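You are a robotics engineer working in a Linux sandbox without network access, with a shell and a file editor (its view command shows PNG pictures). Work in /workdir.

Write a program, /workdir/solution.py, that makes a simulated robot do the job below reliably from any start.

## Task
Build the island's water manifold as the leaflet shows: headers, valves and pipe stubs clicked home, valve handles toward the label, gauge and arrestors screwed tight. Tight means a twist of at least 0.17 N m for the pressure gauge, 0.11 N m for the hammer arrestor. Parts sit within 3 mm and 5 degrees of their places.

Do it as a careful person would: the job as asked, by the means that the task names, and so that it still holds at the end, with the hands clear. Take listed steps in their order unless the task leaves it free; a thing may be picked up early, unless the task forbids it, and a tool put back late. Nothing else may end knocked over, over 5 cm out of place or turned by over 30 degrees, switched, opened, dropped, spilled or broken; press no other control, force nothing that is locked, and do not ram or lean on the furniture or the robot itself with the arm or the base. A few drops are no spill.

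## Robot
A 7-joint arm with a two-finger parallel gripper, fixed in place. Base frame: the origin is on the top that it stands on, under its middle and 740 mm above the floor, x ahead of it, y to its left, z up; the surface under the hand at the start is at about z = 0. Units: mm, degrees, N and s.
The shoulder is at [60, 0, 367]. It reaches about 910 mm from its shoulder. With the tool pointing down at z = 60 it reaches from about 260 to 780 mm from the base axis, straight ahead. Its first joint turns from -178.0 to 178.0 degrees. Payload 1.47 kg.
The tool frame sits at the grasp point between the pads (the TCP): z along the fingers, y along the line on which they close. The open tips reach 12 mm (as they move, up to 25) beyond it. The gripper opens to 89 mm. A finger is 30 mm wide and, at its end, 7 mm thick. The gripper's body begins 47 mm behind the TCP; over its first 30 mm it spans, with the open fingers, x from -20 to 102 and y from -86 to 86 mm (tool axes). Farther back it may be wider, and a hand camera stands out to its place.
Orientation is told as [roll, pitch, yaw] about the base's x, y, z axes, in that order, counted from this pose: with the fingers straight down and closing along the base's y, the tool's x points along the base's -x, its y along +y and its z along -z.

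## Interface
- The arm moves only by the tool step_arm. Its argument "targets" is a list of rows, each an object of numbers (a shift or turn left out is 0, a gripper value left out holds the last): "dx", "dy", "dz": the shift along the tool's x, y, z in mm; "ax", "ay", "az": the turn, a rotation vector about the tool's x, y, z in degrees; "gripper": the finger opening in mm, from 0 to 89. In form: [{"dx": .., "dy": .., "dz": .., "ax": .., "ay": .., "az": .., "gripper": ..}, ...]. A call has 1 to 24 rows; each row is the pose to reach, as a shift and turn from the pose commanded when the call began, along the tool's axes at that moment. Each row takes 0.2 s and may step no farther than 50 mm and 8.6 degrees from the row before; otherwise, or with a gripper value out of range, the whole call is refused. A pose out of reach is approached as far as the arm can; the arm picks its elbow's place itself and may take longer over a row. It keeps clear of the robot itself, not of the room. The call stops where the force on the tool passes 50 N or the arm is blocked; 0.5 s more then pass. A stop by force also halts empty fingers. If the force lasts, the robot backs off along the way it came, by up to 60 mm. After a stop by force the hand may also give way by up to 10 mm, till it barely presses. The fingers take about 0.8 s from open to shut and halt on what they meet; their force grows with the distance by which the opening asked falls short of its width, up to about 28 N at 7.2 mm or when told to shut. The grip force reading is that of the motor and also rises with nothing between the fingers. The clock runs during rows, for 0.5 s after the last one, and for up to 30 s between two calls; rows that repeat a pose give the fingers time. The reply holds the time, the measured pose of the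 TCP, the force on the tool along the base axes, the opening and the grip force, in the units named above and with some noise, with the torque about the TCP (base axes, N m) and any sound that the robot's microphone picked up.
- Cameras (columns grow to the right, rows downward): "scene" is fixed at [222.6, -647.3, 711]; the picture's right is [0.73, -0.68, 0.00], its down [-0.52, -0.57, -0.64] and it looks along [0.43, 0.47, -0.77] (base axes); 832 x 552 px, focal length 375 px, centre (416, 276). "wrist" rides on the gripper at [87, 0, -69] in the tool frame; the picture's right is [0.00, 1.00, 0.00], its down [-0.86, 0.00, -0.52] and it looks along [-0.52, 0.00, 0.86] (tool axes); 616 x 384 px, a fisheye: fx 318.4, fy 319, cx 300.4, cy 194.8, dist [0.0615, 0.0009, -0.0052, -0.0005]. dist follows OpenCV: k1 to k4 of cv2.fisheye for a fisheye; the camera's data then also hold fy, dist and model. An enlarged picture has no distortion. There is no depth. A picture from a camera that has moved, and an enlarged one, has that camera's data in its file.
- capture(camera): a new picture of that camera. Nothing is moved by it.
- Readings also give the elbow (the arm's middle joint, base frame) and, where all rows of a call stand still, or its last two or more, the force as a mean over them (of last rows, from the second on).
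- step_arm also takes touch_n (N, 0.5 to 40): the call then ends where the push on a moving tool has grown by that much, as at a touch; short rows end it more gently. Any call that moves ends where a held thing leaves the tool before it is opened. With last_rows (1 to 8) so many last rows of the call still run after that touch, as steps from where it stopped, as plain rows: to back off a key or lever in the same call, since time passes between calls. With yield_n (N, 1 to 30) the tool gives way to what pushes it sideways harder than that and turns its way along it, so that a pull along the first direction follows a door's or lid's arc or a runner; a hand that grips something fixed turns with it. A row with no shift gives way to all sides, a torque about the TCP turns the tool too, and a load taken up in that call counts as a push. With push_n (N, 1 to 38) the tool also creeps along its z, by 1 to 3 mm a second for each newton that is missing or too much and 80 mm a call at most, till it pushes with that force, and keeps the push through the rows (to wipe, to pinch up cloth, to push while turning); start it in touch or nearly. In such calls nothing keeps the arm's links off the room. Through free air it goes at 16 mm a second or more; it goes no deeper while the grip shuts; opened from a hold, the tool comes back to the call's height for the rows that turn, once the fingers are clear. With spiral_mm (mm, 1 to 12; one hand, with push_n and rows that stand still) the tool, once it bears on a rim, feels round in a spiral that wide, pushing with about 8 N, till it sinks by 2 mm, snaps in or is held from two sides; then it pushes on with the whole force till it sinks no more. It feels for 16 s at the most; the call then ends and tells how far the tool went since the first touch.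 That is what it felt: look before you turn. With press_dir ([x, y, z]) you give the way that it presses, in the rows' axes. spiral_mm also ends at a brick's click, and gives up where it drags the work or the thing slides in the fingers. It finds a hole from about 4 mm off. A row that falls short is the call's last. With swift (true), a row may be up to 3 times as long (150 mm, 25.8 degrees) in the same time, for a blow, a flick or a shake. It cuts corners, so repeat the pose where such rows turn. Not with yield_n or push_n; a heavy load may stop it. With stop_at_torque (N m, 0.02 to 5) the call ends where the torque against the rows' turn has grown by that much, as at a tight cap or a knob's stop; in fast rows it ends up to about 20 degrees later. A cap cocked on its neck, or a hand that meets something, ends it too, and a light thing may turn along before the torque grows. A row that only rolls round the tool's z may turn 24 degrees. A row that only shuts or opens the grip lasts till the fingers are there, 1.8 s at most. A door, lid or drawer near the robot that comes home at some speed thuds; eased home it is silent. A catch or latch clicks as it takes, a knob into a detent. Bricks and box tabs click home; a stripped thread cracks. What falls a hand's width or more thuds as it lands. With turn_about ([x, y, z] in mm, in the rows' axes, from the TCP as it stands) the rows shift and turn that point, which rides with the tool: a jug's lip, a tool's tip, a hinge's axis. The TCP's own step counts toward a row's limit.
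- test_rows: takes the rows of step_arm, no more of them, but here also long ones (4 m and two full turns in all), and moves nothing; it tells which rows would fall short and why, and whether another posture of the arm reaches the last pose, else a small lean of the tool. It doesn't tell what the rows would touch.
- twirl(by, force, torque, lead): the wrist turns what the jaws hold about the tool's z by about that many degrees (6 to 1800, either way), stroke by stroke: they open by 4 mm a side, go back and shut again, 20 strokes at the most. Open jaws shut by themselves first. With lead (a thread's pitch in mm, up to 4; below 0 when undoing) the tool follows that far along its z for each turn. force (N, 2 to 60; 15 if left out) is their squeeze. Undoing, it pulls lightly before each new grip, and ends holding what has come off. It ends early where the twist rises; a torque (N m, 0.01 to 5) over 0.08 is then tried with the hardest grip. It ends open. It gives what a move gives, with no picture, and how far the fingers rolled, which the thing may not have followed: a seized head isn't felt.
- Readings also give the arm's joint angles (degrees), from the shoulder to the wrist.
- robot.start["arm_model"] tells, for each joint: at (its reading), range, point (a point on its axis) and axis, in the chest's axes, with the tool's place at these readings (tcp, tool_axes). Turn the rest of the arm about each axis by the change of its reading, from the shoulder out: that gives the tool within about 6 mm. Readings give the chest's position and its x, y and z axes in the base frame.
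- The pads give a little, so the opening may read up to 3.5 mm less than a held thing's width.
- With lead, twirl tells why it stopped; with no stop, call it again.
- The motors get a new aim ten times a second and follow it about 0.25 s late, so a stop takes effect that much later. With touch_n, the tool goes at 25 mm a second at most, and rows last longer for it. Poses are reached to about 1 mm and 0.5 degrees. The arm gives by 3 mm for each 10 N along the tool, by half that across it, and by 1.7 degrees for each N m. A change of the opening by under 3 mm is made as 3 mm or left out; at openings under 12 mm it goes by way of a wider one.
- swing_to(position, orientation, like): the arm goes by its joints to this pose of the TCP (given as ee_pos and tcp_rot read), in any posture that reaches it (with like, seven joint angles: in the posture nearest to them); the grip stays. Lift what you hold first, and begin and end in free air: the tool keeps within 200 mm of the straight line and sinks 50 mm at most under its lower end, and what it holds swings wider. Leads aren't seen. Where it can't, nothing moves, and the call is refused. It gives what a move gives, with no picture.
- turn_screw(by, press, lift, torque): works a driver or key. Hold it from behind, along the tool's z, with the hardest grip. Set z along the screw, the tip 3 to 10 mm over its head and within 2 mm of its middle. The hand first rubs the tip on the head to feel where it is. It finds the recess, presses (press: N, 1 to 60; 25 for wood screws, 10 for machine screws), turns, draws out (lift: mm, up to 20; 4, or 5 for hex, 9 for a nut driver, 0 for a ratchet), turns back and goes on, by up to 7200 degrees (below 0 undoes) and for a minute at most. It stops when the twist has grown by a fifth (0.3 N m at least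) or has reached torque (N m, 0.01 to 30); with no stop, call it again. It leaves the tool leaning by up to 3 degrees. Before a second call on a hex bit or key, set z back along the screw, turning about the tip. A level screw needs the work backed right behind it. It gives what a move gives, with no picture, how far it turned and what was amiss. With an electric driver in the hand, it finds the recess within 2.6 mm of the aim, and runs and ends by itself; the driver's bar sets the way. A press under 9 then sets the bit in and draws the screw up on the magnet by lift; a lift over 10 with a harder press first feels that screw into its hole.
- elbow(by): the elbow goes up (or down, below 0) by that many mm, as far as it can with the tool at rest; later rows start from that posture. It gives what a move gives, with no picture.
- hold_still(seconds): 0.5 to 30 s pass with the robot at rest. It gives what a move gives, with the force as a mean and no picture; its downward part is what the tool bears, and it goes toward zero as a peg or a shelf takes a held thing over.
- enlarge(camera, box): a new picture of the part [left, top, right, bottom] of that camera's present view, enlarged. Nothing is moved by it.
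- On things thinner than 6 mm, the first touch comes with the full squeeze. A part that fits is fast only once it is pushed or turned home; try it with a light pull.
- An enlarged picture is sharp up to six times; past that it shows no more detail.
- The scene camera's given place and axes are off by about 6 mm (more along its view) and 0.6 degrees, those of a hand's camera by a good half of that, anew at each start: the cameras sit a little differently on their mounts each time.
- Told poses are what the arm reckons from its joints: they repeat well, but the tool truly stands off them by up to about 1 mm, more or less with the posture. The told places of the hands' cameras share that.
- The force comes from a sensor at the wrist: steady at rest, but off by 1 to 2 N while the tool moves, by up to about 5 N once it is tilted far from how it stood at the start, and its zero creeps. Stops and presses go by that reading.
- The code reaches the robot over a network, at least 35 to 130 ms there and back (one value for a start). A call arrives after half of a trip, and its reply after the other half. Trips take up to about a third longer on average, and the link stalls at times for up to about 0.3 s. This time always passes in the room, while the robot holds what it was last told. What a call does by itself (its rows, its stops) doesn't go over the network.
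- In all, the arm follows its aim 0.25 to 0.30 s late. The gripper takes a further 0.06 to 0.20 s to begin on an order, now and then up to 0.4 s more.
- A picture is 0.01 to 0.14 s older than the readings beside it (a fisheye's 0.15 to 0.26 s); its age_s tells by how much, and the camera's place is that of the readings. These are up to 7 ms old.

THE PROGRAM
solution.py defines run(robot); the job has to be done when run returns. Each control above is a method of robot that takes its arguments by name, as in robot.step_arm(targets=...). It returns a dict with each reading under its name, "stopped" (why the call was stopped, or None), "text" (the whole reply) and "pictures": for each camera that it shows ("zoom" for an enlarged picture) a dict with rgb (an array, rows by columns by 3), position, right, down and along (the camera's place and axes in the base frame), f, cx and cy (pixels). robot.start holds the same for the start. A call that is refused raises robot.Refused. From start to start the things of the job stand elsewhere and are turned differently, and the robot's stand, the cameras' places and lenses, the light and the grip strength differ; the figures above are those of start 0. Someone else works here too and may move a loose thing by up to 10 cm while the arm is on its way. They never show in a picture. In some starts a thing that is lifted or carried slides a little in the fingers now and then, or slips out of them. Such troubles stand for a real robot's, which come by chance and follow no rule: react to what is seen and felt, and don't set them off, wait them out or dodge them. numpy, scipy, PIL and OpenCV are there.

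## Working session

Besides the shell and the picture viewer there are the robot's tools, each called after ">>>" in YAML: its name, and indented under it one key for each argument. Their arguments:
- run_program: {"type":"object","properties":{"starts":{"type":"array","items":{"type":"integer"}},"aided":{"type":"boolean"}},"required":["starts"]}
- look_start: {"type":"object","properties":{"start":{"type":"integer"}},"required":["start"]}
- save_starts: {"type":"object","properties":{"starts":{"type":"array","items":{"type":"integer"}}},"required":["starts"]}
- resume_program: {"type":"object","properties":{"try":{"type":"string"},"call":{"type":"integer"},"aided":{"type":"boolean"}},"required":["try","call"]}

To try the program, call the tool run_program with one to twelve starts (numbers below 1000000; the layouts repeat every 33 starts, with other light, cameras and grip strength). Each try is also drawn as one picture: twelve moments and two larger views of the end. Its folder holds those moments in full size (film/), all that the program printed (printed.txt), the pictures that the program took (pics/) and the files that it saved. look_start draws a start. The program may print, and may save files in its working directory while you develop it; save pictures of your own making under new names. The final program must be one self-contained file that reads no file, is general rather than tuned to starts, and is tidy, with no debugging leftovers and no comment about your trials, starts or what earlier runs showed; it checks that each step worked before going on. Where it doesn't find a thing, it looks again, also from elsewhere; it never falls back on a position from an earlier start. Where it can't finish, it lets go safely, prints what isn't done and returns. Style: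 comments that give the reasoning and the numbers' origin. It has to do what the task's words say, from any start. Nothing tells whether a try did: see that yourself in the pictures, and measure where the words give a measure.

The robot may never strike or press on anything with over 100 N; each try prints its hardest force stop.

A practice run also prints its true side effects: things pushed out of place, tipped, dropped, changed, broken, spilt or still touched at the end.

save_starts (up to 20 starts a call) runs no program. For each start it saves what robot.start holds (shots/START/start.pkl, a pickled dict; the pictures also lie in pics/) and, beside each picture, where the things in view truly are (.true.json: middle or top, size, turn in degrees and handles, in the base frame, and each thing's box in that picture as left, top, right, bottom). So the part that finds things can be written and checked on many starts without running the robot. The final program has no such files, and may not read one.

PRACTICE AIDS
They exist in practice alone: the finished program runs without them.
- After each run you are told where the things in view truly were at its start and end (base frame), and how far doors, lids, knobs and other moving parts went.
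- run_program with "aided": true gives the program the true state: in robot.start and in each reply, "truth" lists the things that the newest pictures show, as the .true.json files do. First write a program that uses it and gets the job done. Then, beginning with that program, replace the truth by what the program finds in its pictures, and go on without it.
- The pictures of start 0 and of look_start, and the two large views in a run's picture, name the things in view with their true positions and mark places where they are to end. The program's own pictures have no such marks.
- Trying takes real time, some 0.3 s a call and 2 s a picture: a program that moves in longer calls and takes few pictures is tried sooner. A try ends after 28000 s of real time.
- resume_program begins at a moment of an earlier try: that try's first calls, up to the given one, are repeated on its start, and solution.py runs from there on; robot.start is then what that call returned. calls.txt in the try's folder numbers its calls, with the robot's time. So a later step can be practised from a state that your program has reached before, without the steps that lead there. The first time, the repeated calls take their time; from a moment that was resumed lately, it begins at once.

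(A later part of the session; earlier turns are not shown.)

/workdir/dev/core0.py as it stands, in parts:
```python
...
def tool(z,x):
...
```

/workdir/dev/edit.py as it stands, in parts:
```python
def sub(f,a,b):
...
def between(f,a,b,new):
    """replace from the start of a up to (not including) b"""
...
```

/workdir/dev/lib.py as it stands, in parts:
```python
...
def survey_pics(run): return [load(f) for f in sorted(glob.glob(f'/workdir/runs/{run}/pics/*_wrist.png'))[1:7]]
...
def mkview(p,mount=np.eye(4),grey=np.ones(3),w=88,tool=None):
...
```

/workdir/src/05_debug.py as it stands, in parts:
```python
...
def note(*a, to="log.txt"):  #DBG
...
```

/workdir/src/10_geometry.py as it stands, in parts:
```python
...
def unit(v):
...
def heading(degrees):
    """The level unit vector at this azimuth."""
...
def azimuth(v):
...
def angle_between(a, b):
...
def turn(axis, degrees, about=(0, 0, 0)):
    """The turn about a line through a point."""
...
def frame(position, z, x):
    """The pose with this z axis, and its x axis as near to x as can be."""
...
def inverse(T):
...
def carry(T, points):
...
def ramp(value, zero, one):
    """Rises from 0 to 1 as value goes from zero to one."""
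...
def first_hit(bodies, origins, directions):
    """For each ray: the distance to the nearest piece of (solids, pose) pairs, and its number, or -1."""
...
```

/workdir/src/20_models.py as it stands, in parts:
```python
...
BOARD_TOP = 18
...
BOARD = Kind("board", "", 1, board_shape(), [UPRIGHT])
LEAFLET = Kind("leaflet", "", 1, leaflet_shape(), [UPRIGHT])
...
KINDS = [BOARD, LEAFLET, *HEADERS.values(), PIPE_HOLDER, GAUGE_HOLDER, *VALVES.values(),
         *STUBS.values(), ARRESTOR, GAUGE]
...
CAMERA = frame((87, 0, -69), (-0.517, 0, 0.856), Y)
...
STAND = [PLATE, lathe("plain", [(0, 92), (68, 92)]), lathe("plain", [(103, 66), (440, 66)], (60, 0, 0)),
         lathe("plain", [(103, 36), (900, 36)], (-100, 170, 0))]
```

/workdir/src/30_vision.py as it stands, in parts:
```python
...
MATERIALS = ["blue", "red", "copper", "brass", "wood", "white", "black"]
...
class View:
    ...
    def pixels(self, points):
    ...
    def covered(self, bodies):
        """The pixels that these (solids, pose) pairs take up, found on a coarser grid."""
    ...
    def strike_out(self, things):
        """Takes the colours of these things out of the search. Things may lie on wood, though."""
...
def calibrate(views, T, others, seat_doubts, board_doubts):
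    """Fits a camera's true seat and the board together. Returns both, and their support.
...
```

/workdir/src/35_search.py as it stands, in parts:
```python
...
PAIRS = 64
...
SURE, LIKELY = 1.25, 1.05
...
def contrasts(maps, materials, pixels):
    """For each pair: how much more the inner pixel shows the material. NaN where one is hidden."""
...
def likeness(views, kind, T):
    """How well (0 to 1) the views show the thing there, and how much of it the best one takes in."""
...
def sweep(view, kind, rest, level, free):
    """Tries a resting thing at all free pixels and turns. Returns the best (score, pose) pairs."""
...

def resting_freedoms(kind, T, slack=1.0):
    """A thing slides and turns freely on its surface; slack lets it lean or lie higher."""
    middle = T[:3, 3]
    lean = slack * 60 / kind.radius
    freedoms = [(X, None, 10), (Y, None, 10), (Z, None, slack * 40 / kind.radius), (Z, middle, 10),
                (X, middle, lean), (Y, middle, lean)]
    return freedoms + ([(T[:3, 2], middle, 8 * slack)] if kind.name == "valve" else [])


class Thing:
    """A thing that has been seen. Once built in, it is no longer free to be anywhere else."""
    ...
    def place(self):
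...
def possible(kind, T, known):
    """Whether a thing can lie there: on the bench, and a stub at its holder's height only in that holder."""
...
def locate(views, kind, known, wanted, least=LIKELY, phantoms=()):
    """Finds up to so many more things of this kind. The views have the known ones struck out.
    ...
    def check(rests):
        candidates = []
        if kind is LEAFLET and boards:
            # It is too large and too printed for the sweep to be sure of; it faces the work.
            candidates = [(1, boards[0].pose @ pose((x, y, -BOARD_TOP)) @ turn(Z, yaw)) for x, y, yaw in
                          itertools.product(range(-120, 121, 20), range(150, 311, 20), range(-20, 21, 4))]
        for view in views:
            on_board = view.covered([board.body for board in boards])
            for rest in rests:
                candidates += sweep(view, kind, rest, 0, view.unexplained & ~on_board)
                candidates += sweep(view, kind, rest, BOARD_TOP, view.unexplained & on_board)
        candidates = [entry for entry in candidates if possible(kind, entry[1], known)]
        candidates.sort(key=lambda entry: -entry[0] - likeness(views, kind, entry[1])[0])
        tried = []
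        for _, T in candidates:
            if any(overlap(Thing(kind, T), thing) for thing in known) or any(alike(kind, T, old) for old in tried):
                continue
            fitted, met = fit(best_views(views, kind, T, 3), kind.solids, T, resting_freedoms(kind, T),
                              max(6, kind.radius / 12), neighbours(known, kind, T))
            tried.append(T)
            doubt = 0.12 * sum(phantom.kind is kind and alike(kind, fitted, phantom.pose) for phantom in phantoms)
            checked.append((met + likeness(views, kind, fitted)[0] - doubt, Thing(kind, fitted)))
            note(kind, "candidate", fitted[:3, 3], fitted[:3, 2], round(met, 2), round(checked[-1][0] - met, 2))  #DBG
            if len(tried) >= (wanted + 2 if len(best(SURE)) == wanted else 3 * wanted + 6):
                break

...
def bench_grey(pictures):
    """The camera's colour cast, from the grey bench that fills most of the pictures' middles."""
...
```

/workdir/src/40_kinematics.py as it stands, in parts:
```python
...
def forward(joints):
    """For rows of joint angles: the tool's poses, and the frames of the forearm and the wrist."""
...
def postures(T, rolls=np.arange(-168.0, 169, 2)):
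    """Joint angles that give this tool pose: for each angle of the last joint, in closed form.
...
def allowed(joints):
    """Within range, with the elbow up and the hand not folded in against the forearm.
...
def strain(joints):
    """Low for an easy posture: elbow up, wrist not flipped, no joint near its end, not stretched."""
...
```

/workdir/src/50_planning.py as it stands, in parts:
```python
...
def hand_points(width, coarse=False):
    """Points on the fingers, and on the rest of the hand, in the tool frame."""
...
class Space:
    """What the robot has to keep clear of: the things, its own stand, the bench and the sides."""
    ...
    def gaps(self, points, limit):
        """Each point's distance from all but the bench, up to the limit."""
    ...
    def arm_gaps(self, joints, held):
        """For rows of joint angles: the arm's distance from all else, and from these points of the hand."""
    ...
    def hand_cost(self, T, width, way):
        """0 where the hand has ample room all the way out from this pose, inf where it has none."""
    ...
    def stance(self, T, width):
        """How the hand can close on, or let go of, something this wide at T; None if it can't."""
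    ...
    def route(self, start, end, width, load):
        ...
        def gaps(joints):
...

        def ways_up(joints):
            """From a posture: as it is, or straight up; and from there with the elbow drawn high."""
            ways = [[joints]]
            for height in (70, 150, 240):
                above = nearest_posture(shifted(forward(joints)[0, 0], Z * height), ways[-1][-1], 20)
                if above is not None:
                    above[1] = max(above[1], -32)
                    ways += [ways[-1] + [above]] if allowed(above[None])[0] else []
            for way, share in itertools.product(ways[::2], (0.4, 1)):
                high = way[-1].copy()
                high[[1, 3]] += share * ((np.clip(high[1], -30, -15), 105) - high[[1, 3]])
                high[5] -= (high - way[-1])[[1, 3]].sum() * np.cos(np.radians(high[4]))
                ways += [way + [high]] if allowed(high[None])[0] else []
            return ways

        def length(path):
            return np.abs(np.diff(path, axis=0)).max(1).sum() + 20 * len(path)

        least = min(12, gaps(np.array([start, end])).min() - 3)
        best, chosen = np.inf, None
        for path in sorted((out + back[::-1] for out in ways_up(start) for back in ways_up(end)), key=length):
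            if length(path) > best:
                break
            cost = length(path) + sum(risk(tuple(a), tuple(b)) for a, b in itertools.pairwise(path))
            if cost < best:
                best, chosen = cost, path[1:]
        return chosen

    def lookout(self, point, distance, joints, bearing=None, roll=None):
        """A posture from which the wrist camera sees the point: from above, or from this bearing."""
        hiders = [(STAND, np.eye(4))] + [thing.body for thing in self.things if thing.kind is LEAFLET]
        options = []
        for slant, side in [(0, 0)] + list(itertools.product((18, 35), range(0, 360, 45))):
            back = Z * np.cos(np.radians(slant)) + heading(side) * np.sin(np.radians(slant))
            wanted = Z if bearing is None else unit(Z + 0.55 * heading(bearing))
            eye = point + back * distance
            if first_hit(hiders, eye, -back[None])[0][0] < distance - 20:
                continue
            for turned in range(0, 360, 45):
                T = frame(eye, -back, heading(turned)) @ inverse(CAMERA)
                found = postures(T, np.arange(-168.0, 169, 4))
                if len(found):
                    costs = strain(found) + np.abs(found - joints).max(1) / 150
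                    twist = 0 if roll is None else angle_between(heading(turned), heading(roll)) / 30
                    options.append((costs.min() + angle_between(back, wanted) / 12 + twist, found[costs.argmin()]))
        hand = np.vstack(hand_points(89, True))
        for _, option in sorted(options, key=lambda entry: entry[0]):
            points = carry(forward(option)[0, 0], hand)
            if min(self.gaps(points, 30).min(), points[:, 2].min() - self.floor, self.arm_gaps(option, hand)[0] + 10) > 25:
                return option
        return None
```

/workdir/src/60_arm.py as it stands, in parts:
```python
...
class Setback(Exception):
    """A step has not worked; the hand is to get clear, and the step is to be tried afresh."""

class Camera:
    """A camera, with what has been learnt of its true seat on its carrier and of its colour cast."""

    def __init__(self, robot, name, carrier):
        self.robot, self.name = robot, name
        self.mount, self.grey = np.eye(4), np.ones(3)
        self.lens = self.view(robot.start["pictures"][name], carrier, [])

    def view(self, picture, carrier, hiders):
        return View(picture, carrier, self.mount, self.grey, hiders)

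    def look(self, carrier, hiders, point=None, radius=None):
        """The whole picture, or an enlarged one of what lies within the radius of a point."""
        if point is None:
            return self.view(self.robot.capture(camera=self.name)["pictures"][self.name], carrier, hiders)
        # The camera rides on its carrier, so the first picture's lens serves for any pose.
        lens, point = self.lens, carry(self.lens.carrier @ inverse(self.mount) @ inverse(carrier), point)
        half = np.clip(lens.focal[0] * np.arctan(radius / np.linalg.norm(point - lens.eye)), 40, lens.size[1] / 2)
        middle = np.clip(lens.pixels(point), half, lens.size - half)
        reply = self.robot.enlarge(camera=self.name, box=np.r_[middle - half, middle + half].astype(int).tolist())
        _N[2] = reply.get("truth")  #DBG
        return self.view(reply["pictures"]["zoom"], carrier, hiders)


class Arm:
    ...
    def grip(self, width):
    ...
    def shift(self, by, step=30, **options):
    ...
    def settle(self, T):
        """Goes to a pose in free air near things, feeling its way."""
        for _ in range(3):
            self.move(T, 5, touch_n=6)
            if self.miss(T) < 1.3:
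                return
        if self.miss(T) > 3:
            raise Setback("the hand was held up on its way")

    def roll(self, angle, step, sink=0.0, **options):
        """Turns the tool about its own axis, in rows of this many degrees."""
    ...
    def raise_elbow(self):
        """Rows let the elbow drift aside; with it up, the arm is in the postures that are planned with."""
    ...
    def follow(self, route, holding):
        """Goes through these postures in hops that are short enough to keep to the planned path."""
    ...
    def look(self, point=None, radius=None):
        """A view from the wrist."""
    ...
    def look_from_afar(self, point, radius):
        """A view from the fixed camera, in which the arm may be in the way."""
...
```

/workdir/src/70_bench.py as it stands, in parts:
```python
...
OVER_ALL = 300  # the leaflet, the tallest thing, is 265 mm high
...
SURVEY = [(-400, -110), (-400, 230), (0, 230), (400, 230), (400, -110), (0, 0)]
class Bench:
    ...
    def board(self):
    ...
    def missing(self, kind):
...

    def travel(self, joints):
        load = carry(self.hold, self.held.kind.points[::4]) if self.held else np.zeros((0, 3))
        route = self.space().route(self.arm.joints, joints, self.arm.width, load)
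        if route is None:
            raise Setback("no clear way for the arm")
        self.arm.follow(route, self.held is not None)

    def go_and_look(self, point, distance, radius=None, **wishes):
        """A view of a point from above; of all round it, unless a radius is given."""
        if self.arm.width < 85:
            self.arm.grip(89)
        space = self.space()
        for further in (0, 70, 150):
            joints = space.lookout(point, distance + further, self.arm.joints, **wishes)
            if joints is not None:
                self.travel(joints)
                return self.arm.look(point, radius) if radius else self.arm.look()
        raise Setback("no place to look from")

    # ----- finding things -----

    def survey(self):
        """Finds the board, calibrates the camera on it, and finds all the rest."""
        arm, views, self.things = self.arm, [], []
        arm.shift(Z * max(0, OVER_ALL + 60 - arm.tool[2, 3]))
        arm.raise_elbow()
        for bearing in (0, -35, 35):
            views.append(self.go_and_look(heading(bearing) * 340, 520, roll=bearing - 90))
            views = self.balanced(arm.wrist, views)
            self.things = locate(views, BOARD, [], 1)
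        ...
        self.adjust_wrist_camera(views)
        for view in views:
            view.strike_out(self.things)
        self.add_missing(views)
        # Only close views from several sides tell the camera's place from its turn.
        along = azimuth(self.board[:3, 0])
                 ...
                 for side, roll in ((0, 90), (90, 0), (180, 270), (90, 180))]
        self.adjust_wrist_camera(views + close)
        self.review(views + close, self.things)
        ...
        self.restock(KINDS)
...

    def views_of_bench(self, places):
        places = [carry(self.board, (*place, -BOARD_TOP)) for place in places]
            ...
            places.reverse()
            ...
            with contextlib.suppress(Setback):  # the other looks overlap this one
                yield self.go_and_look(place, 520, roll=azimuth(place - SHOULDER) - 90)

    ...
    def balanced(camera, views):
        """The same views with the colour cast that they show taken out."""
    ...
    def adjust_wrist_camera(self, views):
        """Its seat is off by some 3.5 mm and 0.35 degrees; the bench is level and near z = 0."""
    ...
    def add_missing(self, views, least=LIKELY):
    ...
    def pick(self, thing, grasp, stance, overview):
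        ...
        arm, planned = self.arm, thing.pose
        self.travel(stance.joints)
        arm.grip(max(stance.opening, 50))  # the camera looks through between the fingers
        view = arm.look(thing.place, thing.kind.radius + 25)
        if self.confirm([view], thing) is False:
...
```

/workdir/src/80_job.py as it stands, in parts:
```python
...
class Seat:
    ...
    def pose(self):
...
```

View /tmp/a.png

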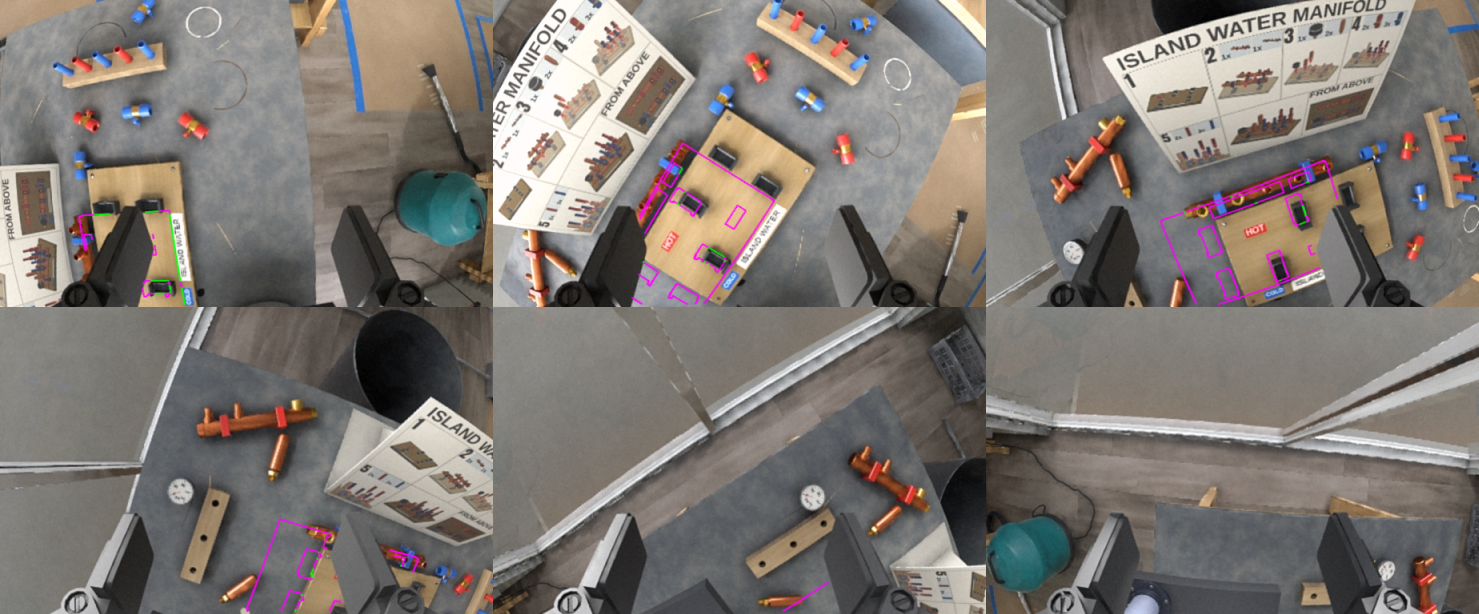

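```bash
cd /workdir && for r in runs/03[3-6]_*; do echo -n "${r#runs/} "; grep "^board candidate" $r/log.txt | head -3 | awk '{printf "%s+%s  ", $(NF-1), $NF}'; grep "^calibrated" $r/log.txt | head -2| awk '{printf " cal %s", $2}'; grep "^scene" $r/log.txt | awk '{printf " scene %s", $2}'; echo; done; grep -v candidate runs/036_start19/log.txt | head -50; grep -n swing runs/036_start19/trace.txt | cut -c1-200 | awk '{print $1, $(NF-7), $(NF-6), $(NF-5), $(NF-4), $(NF-3), $(NF-2), $(NF-1), $NF}' | tail -22
```

```text
033_start1 0.75+0.93  0.75+0.93  0.27+0.33   cal 0.78 cal 0.83 scene 0.91
033_start12 0.76+0.92  0.77+0.92  0.28+0.50   cal 0.77 cal 0.83 scene 0.96
033_start17 0.80+0.95  0.80+0.95  0.32+0.38   cal 0.78 cal 0.86 scene 0.88
033_start3 0.83+0.96  0.83+0.96  0.26+0.39   cal 0.80 cal 0.85 scene 0.98
033_start5 0.56+0.88  0.58+0.88  0.19+0.29   cal 0.70 cal 0.78 scene 0.93
033_start7 0.92+0.96  0.45+0.53  0.09+0.53   cal 0.80 cal 0.87 scene 0.97
034_start1 0.78+0.93  0.78+0.93  0.09+0.22   cal 0.79 cal 0.84 scene 0.92
034_start12 0.81+0.93  0.83+0.93  0.25+0.53   cal 0.79 cal 0.82 scene 0.96
034_start17 0.79+0.95  0.78+0.95  0.20+0.35   cal 0.76 cal 0.86 scene 0.89
034_start3 0.89+0.96  0.88+0.96  0.15+0.46   cal 0.79 cal 0.84 scene 0.98
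034_start4 0.67+0.96  0.67+0.96  0.20+0.41   cal 0.76 cal 0.82 scene 0.98
034_start9 0.72+0.93  0.27+0.33  0.72+0.92   cal 0.73 cal 0.81 scene 0.83
035_start1 0.76+0.92  0.76+0.92  0.08+0.20   cal 0.78 cal 0.83 scene 0.92
035_start10 0.81+0.95  0.24+0.31  0.07+0.36   cal 0.73 cal 0.82 scene 0.98
035_start11 0.92+0.93  0.27+0.49  0.91+0.93   cal 0.79 cal 0.81 scene 0.94
035_start2 0.71+0.94  0.22+0.39  0.20+0.30   cal 0.67 cal 0.79 scene 0.82
035_start6 0.73+0.94  0.73+0.94  0.32+0.41   cal 0.77 cal 0.81 scene 0.96
035_start8 0.59+0.94  0.63+0.94  0.30+0.48   cal 0.71 cal 0.78 scene 0.96
036_start13 0.86+0.94  0.27+0.36  0.14+0.36   cal 0.80 cal 0.77
036_start14 0.77+0.94  0.20+0.39  0.23+0.33   cal 0.77 cal 0.77
036_start15 0.72+0.94  0.72+0.94  0.26+0.38   cal 0.73 cal 0.78 scene 0.93
036_start16 0.77+0.97  0.77+0.97  0.21+0.40   cal 0.76 cal 0.83 scene 0.79
036_start18 0.70+0.94  0.29+0.34  0.24+0.30   cal 0.74 cal 0.75 scene 0.93
036_start19 0.82+0.93  0.83+0.93  0.29+0.40   cal 0.71
calibrated 0.71 [3.6 1.7 0.3] [-0.4 -4.6 -0.7] [ 257.4 -160.1   17.6]
found leaflet 1 of 1 [ 415. -155.    0.]
found blue header 1 of 1 [268. 120.  21.]
found red header 1 of 1 [242. 206.  20.]
found pipe holder 1 of 1 [ 318. -566.    1.]
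found gauge holder 1 of 1 [389. 285.  -3.]
found blue valve 3 of 3 [  -7. -449.   16.] [ 155. -461.   14.] [ 285. -643.   13.]
found red valve 2 of 2 [ 282. -372.   13.] [ 375. -449.   13.]
found blue stub 3 of 3 [ 219. -567.   48.] [ 418. -562.   47.] [ 318. -565.   49.]
found red stub 2 of 2 [ 369. -563.   47.] [ 268. -566.   48.]
found arrestor 2 of 2 [372. 319.  10.] [407. 180.  10.]
found gauge 1 of 1 [169. 296.  25.]
SETBACK survey no clear way for the arm
SETBACK survey no clear way for the arm
SETBACK survey no clear way for the arm
END t 85.20 cpu 67.50 MB 514
2:2.40 q [-51 -28 3 136 1 67 71]
3:3.80 q [-25 -30 1 136 1 65 35]
4:5.40 [ 0 -32 0 137 0 62 0]
6:10.50 [ 41 -32 4 136 24 72 -48]
8:13.20 [ 23 -25 1 137 18 40 -32]
10:16.20 q [-22 -32 -5 142 16 42 -36]
12:19.30 q [-59 15 6 96 5 38 -12]
14:22.70 q [-87 -12 8 127 -7 34 16]
16:56.20 q [-82 4 6 120 -3 49 -28]
17:57.80 q [-88 19 15 113 0 64 -71]
18:59.40 [ -90 35 21 106 3 80 -113]
19:61.00 [ -89 50 24 98 7 96 -156]
21:64.00 [ -69 29 15 119 3 76 -113]
22:65.60 q [-49 9 6 139 0 56 -71]
23:67.20 q [-30 -12 -2 159 -4 36 -28]
25:71.00 q [-29 -22 -2 156 -4 48 -28]
26:72.70 q [-11 -12 6 153 43 3 -24]
27:74.40 [ 1 -2 19 150 90 -43 -19]
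28:76.10 [ 15 7 31 148 138 -88 -15]
29:77.30 [ 23 26 25 148 134 -80 3]
30:78.30 [ 27 42 21 145 128 -74 14]
31:79.30 [ 29 55 18 139 124 -71 20]
```

```bash
cd /workdir && cat src/45_grasps.py src/10_geometry.py; cat dev/near.py; grep -n "SETBACK\|refused" runs/036_start16/log.txt | head -30
```

```text
# ---------------------------------------------------------------------------------------------
# Grasps
# ---------------------------------------------------------------------------------------------

class Grasp:
    """The tool's pose in a thing's frame, the width that it closes on, and how poor a hold it is."""

    def __init__(self, T, width, cost):
        self.pose, self.width, self.cost = T, width, cost


# Holds on round parts: the tool's slant from the part's axis, the height of the fingertips'
# middle on that axis, and a cost. A lying part has to be stood up, so its best holds slant by
# 50 to 60 degrees: the hand then clears both the bench and the header. On a valve the fingers
# stay on the cuff, over the handle.
HOLDS = {
    "valve": (26.3, [(0, 12, 0), (25, 15, 0.3), (40, 18, 0.8), (50, 19.5, 0.3), (60, 21, 0), (70, 22.5, 0.3),
                     (90, 23.5, 0.5)]),
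    "stub": (16, [(0, 27, 0), (20, 25, 0.2), (35, 22, 0.4), (50, 18, 0.6), (60, 12, 0.8), (90, 0, 1)]),
    "arrestor": (25, [(0, 29, 0), (25, 26, 0.2), (40, 12, 0.5), (50, 5, 0), (50, 22, 0.4), (60, 8, 0.1),
                      (60, 24, 0.5), (60, -10, 0.5), (70, 10, 0.5), (90, 5, 0.5), (90, 28, 1), (90, -12, 1),
                      (115, 8, 1), (130, 8, 1), (180, -14, 1)]),
    "gauge": (50.8, [(0, 13, 0), (20, 11, 0.1), (35, 10, 0.2), (50, 10, 0.4), (65, 11, 0.7), (90, 12, 1),
                     (120, 12, 0.5), (130, 11, 0.5), (150, 10, 0.5), (180, 8, 0.5)]),
}


def slanted(slant, height, depth, width, flip):
    """A hold on a cylinder about z, from its +x side; the tips' middle is depth past the axis."""
    tip = turn(Y, slant) @ frame((0, 0, 0), -Z, flip * X)
    return pose((-depth, 0, height)) @ tip @ pose(-Z * fingertip(width))


def round_grasps(kind, T):
    """Holds from all sides of a round part; of one that lies, only those from above."""
    width, holds = HOLDS[kind.name]
    ends = (UPRIGHT, END_OVER_END) if kind.two_ended else (UPRIGHT,)
    holds = list(itertools.product(ends, holds, (1, -1)))
    if abs(T[2, 2]) > 0.9:
        return [Grasp(end @ turn(Z, side) @ slanted(slant, height, 1.5 if slant % 180 else 0, width, flip), width, cost)
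                for end, (slant, height, cost), flip in holds for side in range(0, 360 if slant % 180 else 180, 18)]
    found = []

    def add(end, side, hold, width, cost, spare):
        """Draws the hold back, by spare at most, till the fingers stay 2.2 mm over the bench."""
        turned = end @ turn(Z, azimuth((T @ end)[2, :3]) + side)
        tips = np.vstack([solid.corners for opening in (width, width + 8) for solid in finger_shapes(opening)])
        back = max(0, 2.2 - carry(T @ turned @ hold, tips)[:, 2].min()) / (T @ turned)[2, 0]
        if back < spare:
            found.append(Grasp(turned @ pose(X * back) @ hold, width, cost + 2 * ramp(back / spare, 0.5, 1)))

    for (end, (slant, height, cost), flip), side in itertools.product(holds, (0, -10, 10, -20, 20, -30, 30)):
        # The lower corner of a tip, 15 mm from its middle, has to pass the axis by 2 mm.
        spare = 2 + 15 * abs(np.cos(np.radians(slant)))
        add(end, side, slanted(slant, height, 4, width, flip), width, cost + abs(side) / 30, spare)
    if kind.name == "valve":
        # One that lies along a wall, or far out, can still be taken by its two ends.
        for side, aside, flip in itertools.product(range(-48, 49, 8), (0, -7, 7, -13, 13), (1, -1)):
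            hold = frame((fingertip(60) - 8, aside, 0), -X, flip * Y)
            add(UPRIGHT, side, hold, 60, 1 + abs(aside) / 15 + abs(side) / 60, 14)
    return found


@functools.cache
def header_grasps(kind):
    """Holds on the tube. Its weight and its two clips both have their middle near x = 5."""
    found = []
    for x, roll, pitch, flip in itertools.product(
            (5, -6, -18, 18, 30, 41, 55, -35), (0, -20, 20, -38, 38, -52, 52, -62, 62, -75, 75, -90, 90),
            (0, -20, 20, -35, 35), (1, -1)):
        hold = turn(X, roll) @ turn(Y, -90) @ slanted(90 + pitch, -x, 6 if roll % 90 == 0 else 3, 28.4, flip)
        # The camera can't make out what comes nearer than 45 mm.
        near = np.linalg.norm(kind.points - carry(hold, CAMERA[:3, 3]), axis=1).min()
        found.append(Grasp(hold, 28.4, abs(x - 5) / 30 + abs(pitch) / 40 + abs(roll) / 50 + ramp(near, 45, 25)))
    return found


def grasps(thing):
    """The grasps of a thing that come from above, the firmest first.

    After mishaps with the thing their order is stirred, so that a poor grasp is not tried for ever.
    """
    kind, T = thing.kind, thing.pose
    found, stir = [], np.random.default_rng(thing.mishaps)
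    for grasp in header_grasps(kind) if kind.name == "header" else round_grasps(kind, T):
        tilt = angle_between((T @ grasp.pose)[:3, 2], -Z)
        if tilt < 62:
            cost = grasp.cost + ramp(tilt, 42, 62) + min(thing.mishaps, 2) * stir.random()
            found.append(Grasp(grasp.pose, grasp.width, cost))
    return sorted(found, key=lambda grasp: grasp.cost)
import contextlib
import functools
import itertools

import cv2
import numpy as np
from scipy.ndimage import distance_transform_edt, map_coordinates
from scipy.spatial import ConvexHull, cKDTree
from scipy.spatial.transform import Rotation

# ---------------------------------------------------------------------------------------------
# Poses (4 x 4 matrices; mm and degrees)
# ---------------------------------------------------------------------------------------------

X, Y, Z = np.eye(3)


def unit(v):
    v = np.asarray(v, float)
    return v / (np.linalg.norm(v, axis=-1, keepdims=True) + 1e-12)


def heading(degrees):
    """The level unit vector at this azimuth."""
    return np.array([np.cos(np.radians(degrees)), np.sin(np.radians(degrees)), 0.0])


def azimuth(v):
    return np.degrees(np.arctan2(v[1], v[0]))


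def angle_between(a, b):
    return np.degrees(np.arccos(np.clip(unit(a) @ unit(b), -1, 1)))


def pose(position=(0, 0, 0), rotation=np.eye(3)):
    T = np.eye(4)
    T[:3, :3], T[:3, 3] = rotation, position
    return T


def turn(axis, degrees, about=(0, 0, 0)):
    """The turn about a line through a point."""
    R = Rotation.from_rotvec(np.asarray(axis, float) * np.radians(degrees)).as_matrix()
    return pose(about - R @ about, R)


def frame(position, z, x):
    """The pose with this z axis, and its x axis as near to x as can be."""
    z = unit(z)
    x = unit(np.asarray(x, float) - z * (z @ x))
    return pose(position, np.column_stack([x, np.cross(z, x), z]))


def inverse(T):
    return pose(-T[:3, :3].T @ T[:3, 3], T[:3, :3].T)


def carry(T, points):
    return np.asarray(points, float) @ T[:3, :3].T + T[:3, 3]


def shifted(T, by):
    return pose(by) @ T


def rotation_vector(T):
    return Rotation.from_matrix(T[:3, :3]).as_rotvec(degrees=True)


def blend(A, B, share):
    """The pose that lies this share of the straight way from A to B."""
    step = inverse(A) @ B
    part = Rotation.from_rotvec(rotation_vector(step) * share, degrees=True).as_matrix()
    return A @ pose(step[:3, 3] * share, part)


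def ramp(value, zero, one):
    """Rises from 0 to 1 as value goes from zero to one."""
    return np.clip((value - zero) / (one - zero), 0, 1)


class Solid:
    """A convex piece of a thing, in one colour."""

    def __init__(self, colour, corners):
        self.colour = colour
        self.corners = np.asarray(corners, float)
        self.planes = np.unique(ConvexHull(self.corners).equations.round(4), axis=0)
        self.middle = (self.corners.min(0) + self.corners.max(0)) / 2
        self.radius = np.linalg.norm(self.corners - self.middle, axis=1).max()

    def outside(self, points):
        """How far each point lies outside the piece (a little too low off its edges)."""
        return (points @ self.planes[:, :3].T + self.planes[:, 3]).max(1)

    def surface(self, spacing):
        """Points all over the piece, about this far apart."""
        axes = [np.linspace(low, high, int((high - low) / spacing) + 2)
                for low, high in zip(self.corners.min(0), self.corners.max(0))]
        points = np.stack(np.meshgrid(*axes), -1).reshape(-1, 3)
        points = points[np.abs(self.outside(points)) < spacing / 2]
        for _ in range(2):
            gaps = points @ self.planes[:, :3].T + self.planes[:, 3]
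            points = points - gaps.max(1)[:, None] * self.planes[gaps.argmax(1), :3]
        return points

    def distance(self, origins, directions):
        """How far each ray goes till it enters the piece; inf where it misses."""
        origins, directions = np.broadcast_arrays(origins, directions)
        found = np.full(len(origins), np.inf)
        near = np.linalg.norm(np.cross(self.middle - origins, directions), axis=1) < self.radius
        slope = directions[near] @ self.planes[:, :3].T
        slope[np.abs(slope) < 1e-9] = 1e-9
        reach = -(origins[near] @ self.planes[:, :3].T + self.planes[:, 3]) / slope
        enter = np.where(slope < 0, reach, -np.inf).max(1)
        leave = np.where(slope > 0, reach, np.inf).min(1)
        found[near] = np.where((enter < leave) & (enter > 0), enter, np.inf)
        return found


def lathe(colour, profile, origin=(0, 0, 0), axis=Z, sides=24):
    """A turned piece from (height, radius) pairs."""
    a = np.arange(sides) * 2 * np.pi / sides
    rings = [np.column_stack([r * np.cos(a), r * np.sin(a), np.full(sides, h)]) for h, r in profile]
    return Solid(colour, carry(frame(origin, axis, np.roll(axis, 1)), np.vstack(rings)))


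def box(colour, xs, ys, zs):
    return Solid(colour, list(itertools.product(xs, ys, zs)))


def first_hit(bodies, origins, directions):
    """For each ray: the distance to the nearest piece of (solids, pose) pairs, and its number, or -1."""
    distances = [np.full(len(np.broadcast_arrays(origins, directions)[0]), np.inf)]
    for solids, T in bodies:
        own_origins, own_directions = carry(inverse(T), origins), directions @ T[:3, :3]
        distances += [solid.distance(own_origins, own_directions) for solid in solids]
    distances = np.array(distances)
    return distances.min(0), distances.argmin(0) - 1

from lib import *
import re
# near.py RUN [limit]: path segments on which hand or arm came near the leaflet
for run in sys.argv[2:]:
    things=state(run,400); L=[t for t in things if t.kind is LEAFLET][0]; tree=cKDTree(L.points)
    rows=[]
    for l in open(f'/workdir/runs/{run}/trace.txt'):
        m=re.search(r' w (\S+) q \[([^\]]*)\]',l); rows.append((float(l.split()[0]),l.split()[1],float(m[1]),np.array(m[2].split(),float)))
    out=[]
    for a,b in zip(rows,rows[1:]):
        Q=np.linspace(a[3],b[3],int(abs(a[3]-b[3]).max()/4)+2); F=forward(Q); H=np.vstack(hand_points(round(b[2]),True))
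        P=H@F[0][:,:3,:3].transpose(0,2,1)+F[0][:,None,:3,3]; g=tree.query(P,distance_upper_bound=60)[0]
        C=np.stack([F[k,:,:3,:3]@c+F[k,:,:3,3] for k,c,_ in ARM_BALLS],1); ga=tree.query(C)[0]-np.array([r for _,_,r in ARM_BALLS])
        if min(g.min(),ga.min())<float(sys.argv[1]): out.append(f"{b[0]}{b[1][:2]} h{g.min():.0f}{H[g.min(0).argmin()].round().astype(int).tolist() if g.min()<60 else ''} a{ga.min():.0f}#{ga.min(0).argmin()}")
    print(run,len(out),' | '.join(out[:14]))
122:SETBACK arrestor the part slipped out of the fingers t 537.20
204:SETBACK blue valve the part slipped out of the fingers t 1102.00
237:SETBACK blue valve no clear way for the arm t 1296.90
239:SETBACK blue valve no clear way for the arm t 1306.10
246:SETBACK blue valve the arm did not get where it was sent t 1336.30
254:SETBACK blue valve the blue valve has shifted t 1369.20
```

```bash
cd /workdir && export OMP_NUM_THREADS=1 OPENBLAS_NUM_THREADS=1 && cp -r src /tmp/src_036 && cat > /tmp/e1.py <<'E'
from edit import *
# --- leaflet
sub('35_search.py','''def resting_freedoms(kind, T, slack=1.0):''','''def sweep_leaflet(views, board):
    """The best (score, pose) pairs for the leaflet, which faces the work from behind the board.

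    It is too large for one view and too printed for the probes, but its sheet has a pale margin.
    """
    sheet = LEAFLET.solids[0].corners[[0, 4, 6, 2]]
    sides = np.roll(sheet, -1, 0) - sheet
    rim = (sheet + np.linspace(0.04, 0.96, PAIRS // 4)[:, None, None] * sides).reshape(-1, 3)
    inward = np.tile(7 * unit(np.roll(sides, -1, 0)), (PAIRS // 4, 1))
    places = carry(board, list(itertools.product(range(-240, 241, 10), range(120, 341, 10), [-BOARD_TOP])))
    found = []
    for yaw in azimuth(board[:3, 0]) + np.arange(-30, 31, 2):
        points = places[:, None] + carry(turn(Z, yaw), np.vstack([rim + inward, rim - inward]))
        scores = np.nansum([contrasts(view.maps, MATERIALS.index("white"), view.pixels(points)) for view in views], (0, 2))
        found += [(scores[k] / PAIRS, pose(places[k]) @ turn(Z, yaw)) for k in scores.argsort()[-5:]]
    return found


def resting_freedoms(kind, T, slack=1.0):''')
between('35_search.py','''        candidates = []
        if kind is LEAFLET and boards:''','''        candidates = [entry for entry in candidates if possible''','''        candidates = sweep_leaflet(views, boards[0].pose) if kind is LEAFLET else []
        for view in [] if kind is LEAFLET else views:
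            on_board = view.covered([board.body for board in boards])
            for rest in rests:
                candidates += sweep(view, kind, rest, 0, view.unexplained & ~on_board)
                candidates += sweep(view, kind, rest, BOARD_TOP, view.unexplained & on_board)
''')
E
dev/py /tmp/e1.py; cat dev/edit.py; sed -n 190,225p src/35_search.py
```

```text
def sub(f,a,b):
    f='/workdir/src/'+f; s=open(f).read(); assert s.count(a)==1,(f,s.count(a),a); open(f,'w').write(s.replace(a,b))
def between(f,a,b,new):
    """replace from the start of a up to (not including) b"""
    f='/workdir/src/'+f; s=open(f).read(); assert s.count(a)==1,(f,s.count(a),a); i=s.index(a); j=s.index(b,i+1) if b else len(s); open(f,'w').write(s[:i]+new+s[j:])


def possible(kind, T, known):
    """Whether a thing can lie there: on the bench, and a stub at its holder's height only in that holder."""
    def own(other_kind):
        return [np.abs(carry(inverse(thing.pose), T[:3, 3])[:2]) for thing in known if thing.kind is other_kind]

    raised = kind.name == "stub" and abs(T[2, 3] - kind.rests[0][2, 3]) < 4
    return (all((place < BENCH).all() for place in own(BOARD))
            and all((place < (125, 25)).all() for place in own(PIPE_HOLDER) if raised))


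def locate(views, kind, known, wanted, least=LIKELY, phantoms=()):
    """Finds up to so many more things of this kind. The views have the known ones struck out.

    Phantoms are things that a close look has not borne out; a find like them counts for less.
    """
    boards = [thing for thing in known if thing.kind is BOARD]
    checked = []

    def check(rests):
        candidates = sweep_leaflet(views, boards[0].pose) if kind is LEAFLET else []
        for view in [] if kind is LEAFLET else views:
            on_board = view.covered([board.body for board in boards])
            for rest in rests:
                candidates += sweep(view, kind, rest, 0, view.unexplained & ~on_board)
                candidates += sweep(view, kind, rest, BOARD_TOP, view.unexplained & on_board)
        candidates = [entry for entry in candidates if possible(kind, entry[1], known)]
        candidates.sort(key=lambda entry: -entry[0] - likeness(views, kind, entry[1])[0])
        tried = []
        for _, T in candidates:
            if any(overlap(Thing(kind, T), thing) for thing in known) or any(alike(kind, T, old) for old in tried):
                continue
            fitted, met = fit(best_views(views, kind, T, 3), kind.solids, T, resting_freedoms(kind, T),
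                              max(6, kind.radius / 12), neighbours(known, kind, T))
            tried.append(T)
```

```bash
cd /workdir && export OMP_NUM_THREADS=1 OPENBLAS_NUM_THREADS=1 && cat > /tmp/e1.py <<'E'
from edit import *
between('35_search.py','''    def check(rests):
        candidates = sweep_leaflet''','''        candidates.sort(key''','''    def swept(rests):
        if kind is LEAFLET:
            yield from sweep_leaflet(views, boards[0].pose)
            return
        for view in views:
            on_board = view.covered([board.body for board in boards])
            for rest in rests:
                yield from sweep(view, kind, rest, 0, view.unexplained & ~on_board)
                yield from sweep(view, kind, rest, BOARD_TOP, view.unexplained & on_board)

    def check(rests):
        candidates = [entry for entry in swept(rests) if possible(kind, entry[1], known)]
''')
sub('35_search.py','''            checked.append((met + likeness(views, kind, fitted)[0] - doubt, Thing(kind, fitted)))
''','''            doubt -= 0.2 * (kind is LEAFLET)  # its print takes this much from its likeness
            checked.append((met + likeness(views, kind, fitted)[0] - doubt, Thing(kind, fitted)))
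''')
# --- route
between('50_planning.py','''        @functools.cache
        def risk(a, b):''','''        def ways_up(joints):''','''        @functools.cache
        def risk(a, b):
            steps = np.linspace(a, b, int(np.abs(np.subtract(a, b)).max() / 3) + 2)
            # A swing is fast and blind. It keeps 12 mm clear, and less only near an end that has less.
            from_ends = np.linalg.norm(forward(steps)[0, :, None, :3, 3] - forward([start, end])[0, :, :3, 3], axis=2)
            room, least = gaps(steps), np.minimum(12, (at_ends + 0.03 * from_ends).min(1))
            return 60 * (ramp(room, 40, 10) ** 2).sum() if (room > least).all() else np.inf

        def cost(path):
            return length(path) + sum(risk(tuple(a), tuple(b)) for a, b in itertools.pairwise(path))

''')
between('50_planning.py','''        least = min(12, gaps(np.array([start, end])).min() - 3)''','''    def lookout(''','''        def detour(trees):
            """Grows the clear ways from both ends by random hops, till two of them meet."""
            stir = np.random.default_rng(len(self.tree.data))
            for count in range(600):
                grown, other = trees[count % 2], trees[1 - count % 2]
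                aim = stir.normal(start + stir.random() * (end - start), 30)
                way = min(grown, key=lambda way: np.linalg.norm(way[-1] - aim))
                tip = way[-1] + (aim - way[-1]) * min(1, stir.uniform(4, 30) / np.abs(aim - way[-1]).max())
                if allowed(tip[None])[0] and cost([way[-1], tip]) < np.inf:
                    grown.append(way + [tip])
                    back = min(other, key=lambda way: np.linalg.norm(way[-1] - tip))
                    if cost([tip, back[-1]]) < np.inf:
                        return (grown[-1] + back[::-1])[::-1 if count % 2 else 1]
            return None

        at_ends = gaps(np.array([start, end])) - 3
        outs, backs, chosen = ways_up(start), ways_up(end), None
        for path in sorted((out + back[::-1] for out in outs for back in backs), key=length):
            best = cost(chosen) if chosen else np.inf
            if length(path) > best:
                break
            if cost(path) < best:
                chosen = path
        if not chosen: note("  detour", start, end, at_ends)  #DBG
        chosen = chosen or detour([[way for way in ways if len(way) == 1 or cost(way) < np.inf] for ways in (outs, backs)])
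        return chosen and chosen[1:]

''')
sub('50_planning.py','''        def length(path):
            return np.abs(np.diff(path, axis=0)).max(1).sum() + 20 * len(path)

''','')
sub('50_planning.py','''        def cost(path):
''','''        def length(path):
            return np.abs(np.diff(path, axis=0)).max(1).sum() + 20 * len(path)

        def cost(path):
''')
between('50_planning.py','''    def lookout(''',None,'''    def lookouts(self, point, distance, joints, bearing=None, roll=None):
        """Postures, the best first, from which the wrist camera sees the point: from above, or from this bearing."""
        hiders = [(STAND, np.eye(4))] + [thing.body for thing in self.things if thing.kind is LEAFLET]
        options = []
        for slant, side in [(0, 0)] + list(itertools.product((18, 35), range(0, 360, 45))):
            back = Z * np.cos(np.radians(slant)) + heading(side) * np.sin(np.radians(slant))
            wanted = Z if bearing is None else unit(Z + 0.55 * heading(bearing))
            eye = point + back * distance
            if first_hit(hiders, eye, -back[None])[0][0] < distance - 20:
                continue
            for turned in range(0, 360, 45):
                T = frame(eye, -back, heading(turned)) @ inverse(CAMERA)
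                found = postures(T, np.arange(-168.0, 169, 4))
                if len(found):
                    # A wrist that is turned over is slow to get out of, and no look is worth that.
                    costs = strain(found) + np.abs(found - joints).max(1) / 150 + 4 * ramp(found[:, 5], 0, -30)
                    twist = 0 if roll is None else angle_between(heading(turned), heading(roll)) / 30
                    options.append((costs.min() + angle_between(back, wanted) / 12 + twist, found[costs.argmin()]))
        hand = np.vstack(hand_points(89, True))
        for _, option in sorted(options, key=lambda entry: entry[0]):
            points = carry(forward(option)[0, 0], hand)
            if min(self.gaps(points, 30).min(), points[:, 2].min() - self.floor, self.arm_gaps(option, hand)[0] + 10) > 25:
                yield option
''')
# --- bench
between('70_bench.py','''    def travel(self, joints):''','''    # ----- finding things -----''','''    def travel(self, joints, opening=89):
        """Swings to a posture. Empty fingers go no wider than the opening for which there is room there."""
        arm = self.arm
        opening = max(20, min(opening, arm.width))
        if not self.held and abs(arm.width - opening) > 3:
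            arm.grip(opening)
        load = carry(self.hold, self.held.kind.points[::4]) if self.held else np.zeros((0, 3))
        route = self.space().route(arm.joints, joints, arm.width, load)
        if route is None:
            raise NoWay("no clear way for the arm")
        arm.follow(route, self.held is not None)

    def go_and_look(self, point, distance, radius=None, **wishes):
        """A view of a point from above; of all round it, unless a radius is given."""
        arm, space = self.arm, self.space()
        for further in (0, 70, 150):
            for joints in itertools.islice(space.lookouts(point, distance + further, arm.joints, **wishes), 2):
                with contextlib.suppress(NoWay):
                    self.travel(joints)
                    if arm.width < 85:
                        arm.grip(89)
                    return arm.look(point, radius) if radius else arm.look()
        raise Setback("no place to look from")

''')
sub('60_arm.py','''class Camera:''','''class NoWay(Setback):
    """No route has been found; nothing has moved."""


class Camera:''')
between('70_bench.py','''    def survey(self):''','''        self.adjust_wrist_camera(views + close)''','''    def survey(self, height):
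        """Finds the board, calibrates the camera on it, and finds all the rest, looking from this height."""
        arm, views, self.things = self.arm, [], []
        arm.shift(Z * max(0, OVER_ALL + 60 - arm.tool[2, 3]))
        arm.raise_elbow()
        # A glimpse of the board's corner can pass for the whole, the wrong way round, with a merit of 1.2.
        for bearing, least in ((0, 1.35), (-35, 1.35), (35, LIKELY)):
            views.append(self.go_and_look(heading(bearing) * 340, height, roll=bearing - 90))
            views = self.balanced(arm.wrist, views)
            self.things = locate(views, BOARD, [], 1, least)
            if self.things:
                break
        else:
            raise Setback("the board is nowhere to be seen")
        # With the hand this high, the fixed camera has a free view of the board.
        afar = [arm.look_from_afar(carry(self.board, X * x), radius) for x, radius in ((0, 380), (-100, 150), (100, 150))]
        views = self.balanced(arm.wrist, views + list(self.views_of_bench(SURVEY[:-1], height)))
        self.adjust_wrist_camera(views)
        for view in views:
            view.strike_out(self.things)
        self.add_missing(views)
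        if self.missing(LEAFLET):
            raise Setback("the leaflet, which the arm has to keep clear of, is nowhere to be seen")
        # Only close views from several sides tell the camera's place from its turn.
        along, close = azimuth(self.board[:3, 0]), []
        for side, roll in ((0, 90), (90, 0), (180, 270), (90, 180)):
            with contextlib.suppress(Setback):  # any of them can be done without
                close.append(self.go_and_look(self.board[:3, 3], 260, 200, bearing=along + side, roll=along + roll))
''')
sub('70_bench.py','def views_of_bench(self, places):','def views_of_bench(self, places, height=520):')
sub('70_bench.py','yield self.go_and_look(place, 520, roll','yield self.go_and_look(place, height, roll')
sub('70_bench.py','''        self.travel(stance.joints)
        arm.grip(max(stance.opening, 50))  # the camera looks through between the fingers
''','''        # The camera looks through between the fingers.
        roomy = stance.opening < 50 and self.space(thing).hand_cost(stance.above, 50, 0 * Z) == 0
        self.travel(stance.joints, 50 if roomy else stance.opening)
''')
sub('80_job.py','''        self.travel(stance.joints)
        arm.grip(opening)
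''','''        self.travel(stance.joints, opening)
        arm.grip(opening)
''')
sub('80_job.py','''        self.travel(joints)
        arm.grip(width + 10)
''','''        self.travel(joints, width + 10)
        arm.grip(width + 10)
''')
sub('80_job.py','''        self.travel(stance.joints)
        arm.grip(stance.opening)
''','''        self.travel(stance.joints, stance.opening)
        arm.grip(stance.opening)
''')
sub('80_job.py','''    for _ in range(3):
        try:
            job.survey()''','''    for height in (520, 570, 470):
        try:
            job.survey(height)''')
E
dev/py /tmp/e1.py; grep -n "lookout" src/*.py dev/*.py | cut -c1-140
```

```text
src/50_planning.py:330:    def lookouts(self, point, distance, joints, bearing=None, roll=None):
src/70_bench.py:54:            for joints in itertools.islice(space.lookouts(point, distance + further, arm.joints, **wishes), 2):
```

```bash
cd /workdir && export OMP_NUM_THREADS=1 OPENBLAS_NUM_THREADS=1 && cat > /tmp/t19.py <<'E'
from lib import *
import time,lib
def survey_things(r):
    P=survey_pics(r); g=bench_grey([p['rgb'] for p in P]); V=[mkview(p,grey=g) for p in P]
    known=locate(V[:1],BOARD,[],1,1.35)
    known[0].pose,m,met=calibrate(V,frame((*known[0].place[:2],18),Z,known[0].pose[:3,0]),[],(3.5,.35),(10,10,.3,3))
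    for v in V: v.strike_out(known)
    for k in KINDS[1:]:
        known+=locate(V,k,known,k.count)
    return known
lib.note=lambda *a,**k: print(*a) if a[0]=='  detour' or a[0] is LEAFLET else None
for r in ('036_start13','036_start14','036_start19'):
    K=survey_things(r); print(r,len(K),sum(k.count for k in KINDS))
    pickle.dump([(KINDS.index(t.kind),t.pose) for t in K],open(f'/tmp/k{r[9:]}.pkl','wb'))
    sp=Space(K); B=K[0].pose; along=azimuth(B[:3,0]); q=np.array([-87,-12,8,127,-7,34,16.])
    for side,roll in ((0,90),(90,0),(180,270),(90,180)):
        o=next(sp.lookouts(B[:3,3],260,q,bearing=along+side,roll=along+roll)); t=time.time(); R=sp.route(q,o,89,np.zeros((0,3))); print(side,roll,o.round(),R and len(R),round(time.time()-t,1)); q=o
q=np.array([29,55,18,139,124,-71,20.])
for o in itertools.islice(sp.lookouts(B[:3,3],260,q,bearing=along+90,roll=along+180),3):
    t=time.time(); R=sp.route(q,o,89,np.zeros((0,3))); print(o.round(),R and np.round(R),round(time.time()-t,1))
E
dev/py /tmp/t19.py
```

```text
leaflet candidate [ 477.9 -121.3   -0.1] [0. 0. 1.] 0.84 0.7
leaflet candidate [ 514.7 -130.2   -0.6] [-0. -0.  1.] 0.17 0.69
leaflet candidate [ 523.7 -105.    -0.5] [0. 0. 1.] 0.14 0.64
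036_start13 19 19
0 90 [ -92.   45.   27.  111.    8.   89. -156.] 1 0.1
90 0 [-21. -17.  -2. 164.  -4.  37. -20.] 1 0.1
180 270 [100.  31. -46. 153. -20.  60. 156.] 2 0.1
90 180 [ 27.  33. -42. 120.   6.  82. 156.] 1 0.0
leaflet candidate [ 479.  -121.8   -0.1] [0. 0. 1.] 0.81 0.71
leaflet candidate [ 443.8 -151.    -0.3] [-0.  0.  1.] 0.18 0.55
leaflet candidate [ 510.  -127.8   -0.5] [-0. -0.  1.] 0.18 0.69
036_start14 19 19
0 90 [ -92.   45.   27.  111.    8.   89. -156.] 1 0.0
90 0 [-21. -17.  -2. 164.  -3.  37. -20.] 1 0.1
180 270 [100.  31. -46. 153. -20.  60. 156.] 2 0.1
90 180 [ 27.  33. -42. 120.   6.  82. 156.] 1 0.0
leaflet candidate [ 414.6 -153.6    0.1] [0. 0. 1.] 0.76 0.56
leaflet candidate [ 445.6 -160.    -0.8] [-0. -0.  1.] 0.23 0.81
leaflet candidate [ 437.9 -224.6   -0.4] [-0. -0.  1.] 0.15 0.63
036_start19 19 19
0 90 [ -90.   50.   24.   99.    7.   96. -156.] 1 0.1
90 0 [-30. -12.  -1. 159.  -4.  36. -28.] 1 0.1
180 270 [100.  32. -52. 160. -25.  53. 156.] 2 0.2
90 180 [-22.  26.  -7. 116.  -7.  82. 152.] 2 0.1
  detour [ 29.  55.  18. 139. 124. -71.  20.] [-22.3  26.4  -7.  116.1  -7.4  82.3 152. ] [37. 37.]
[-22.  26.  -7. 116.  -7.  82. 152.] [[ 28.  54.  17. 137. 119. -68.  23.]
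 [ 27.  49.  11. 134. 113. -68.  35.]
 [ 25.  47.   9. 132. 109. -62.  33.]
 [ 27.  39.  11. 132. 104. -68.  33.]
 [ 34.  27.  10. 138.  91. -57.  55.]
 [ 27.  47.  24. 117.  85. -45.  74.]
 [ 23.  47.  24. 119.  84. -43.  78.]
 [-50. -11.   8.  72.  -2.  90. 124.]
 [-21.   8.  -7. 102. -10. 114. 149.]
 [-21.  12.  -8. 110.  -9. 102. 150.]
 [-22.  19.  -7. 115.  -8.  90. 151.]
 [-22.  26.  -7. 116.  -7.  82. 152.]] 2.0
[-10.  16.   2. 133. -28.  72. 144.] [[ 27.  43.  21. 145. 128. -74.  14.]
 [ 23.  27.  25. 149. 134. -80.   3.]
 [ 19.   8.  27. 148. 138. -88. -15.]
 [ -9.  -7.   3. 119. -25. 106. 135.]
 [ -9.  -1.   3. 128. -25.  92. 135.]
 [-10.   8.   3. 133. -26.  80. 140.]
 [-10.  16.   2. 133. -28.  72. 144.]] 0.6
  detour [ 29.  55.  18. 139. 124. -71.  20.] [-30.4  14.7  -7.  128.3  -4.6  72.1 140. ] [37. 37.]
[-30.  15.  -7. 128.  -5.  72. 140.] [[ 28.  53.  17. 137. 119. -68.  22.]
 [ 26.  48.  10. 135. 113. -69.  35.]
 [ 32.  40.  -5. 136. 124. -68.  43.]
 [ 18.  27.  -7. 122. 110. -53.  60.]
 [ 16.  35.  -9. 129. 110. -43.  62.]
 [  1.  40. -16. 134.  93. -31.  70.]
 [  5.  35. -20. 134.  85. -25.  56.]
 [  1.  29. -18. 138.  82. -19.  61.]
 [ -7.  14. -20. 143.  74.  -8.  77.]
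 [ -9.  12.  -9. 163.  68. -19.  76.]
 [-17.  15.  15. 153.  55.  28. 108.]
 [-18.  17.  13. 150.  51.  32. 113.]
 [-29.  18.  13. 148.  29.  41. 128.]
 [-21.  21.  -9. 130.   8.  49. 126.]
 [-29.  15.  -8. 129.   2.  63. 133.]
 [-30.  15.  -7. 128.  -5.  72. 140.]] 3.3
```

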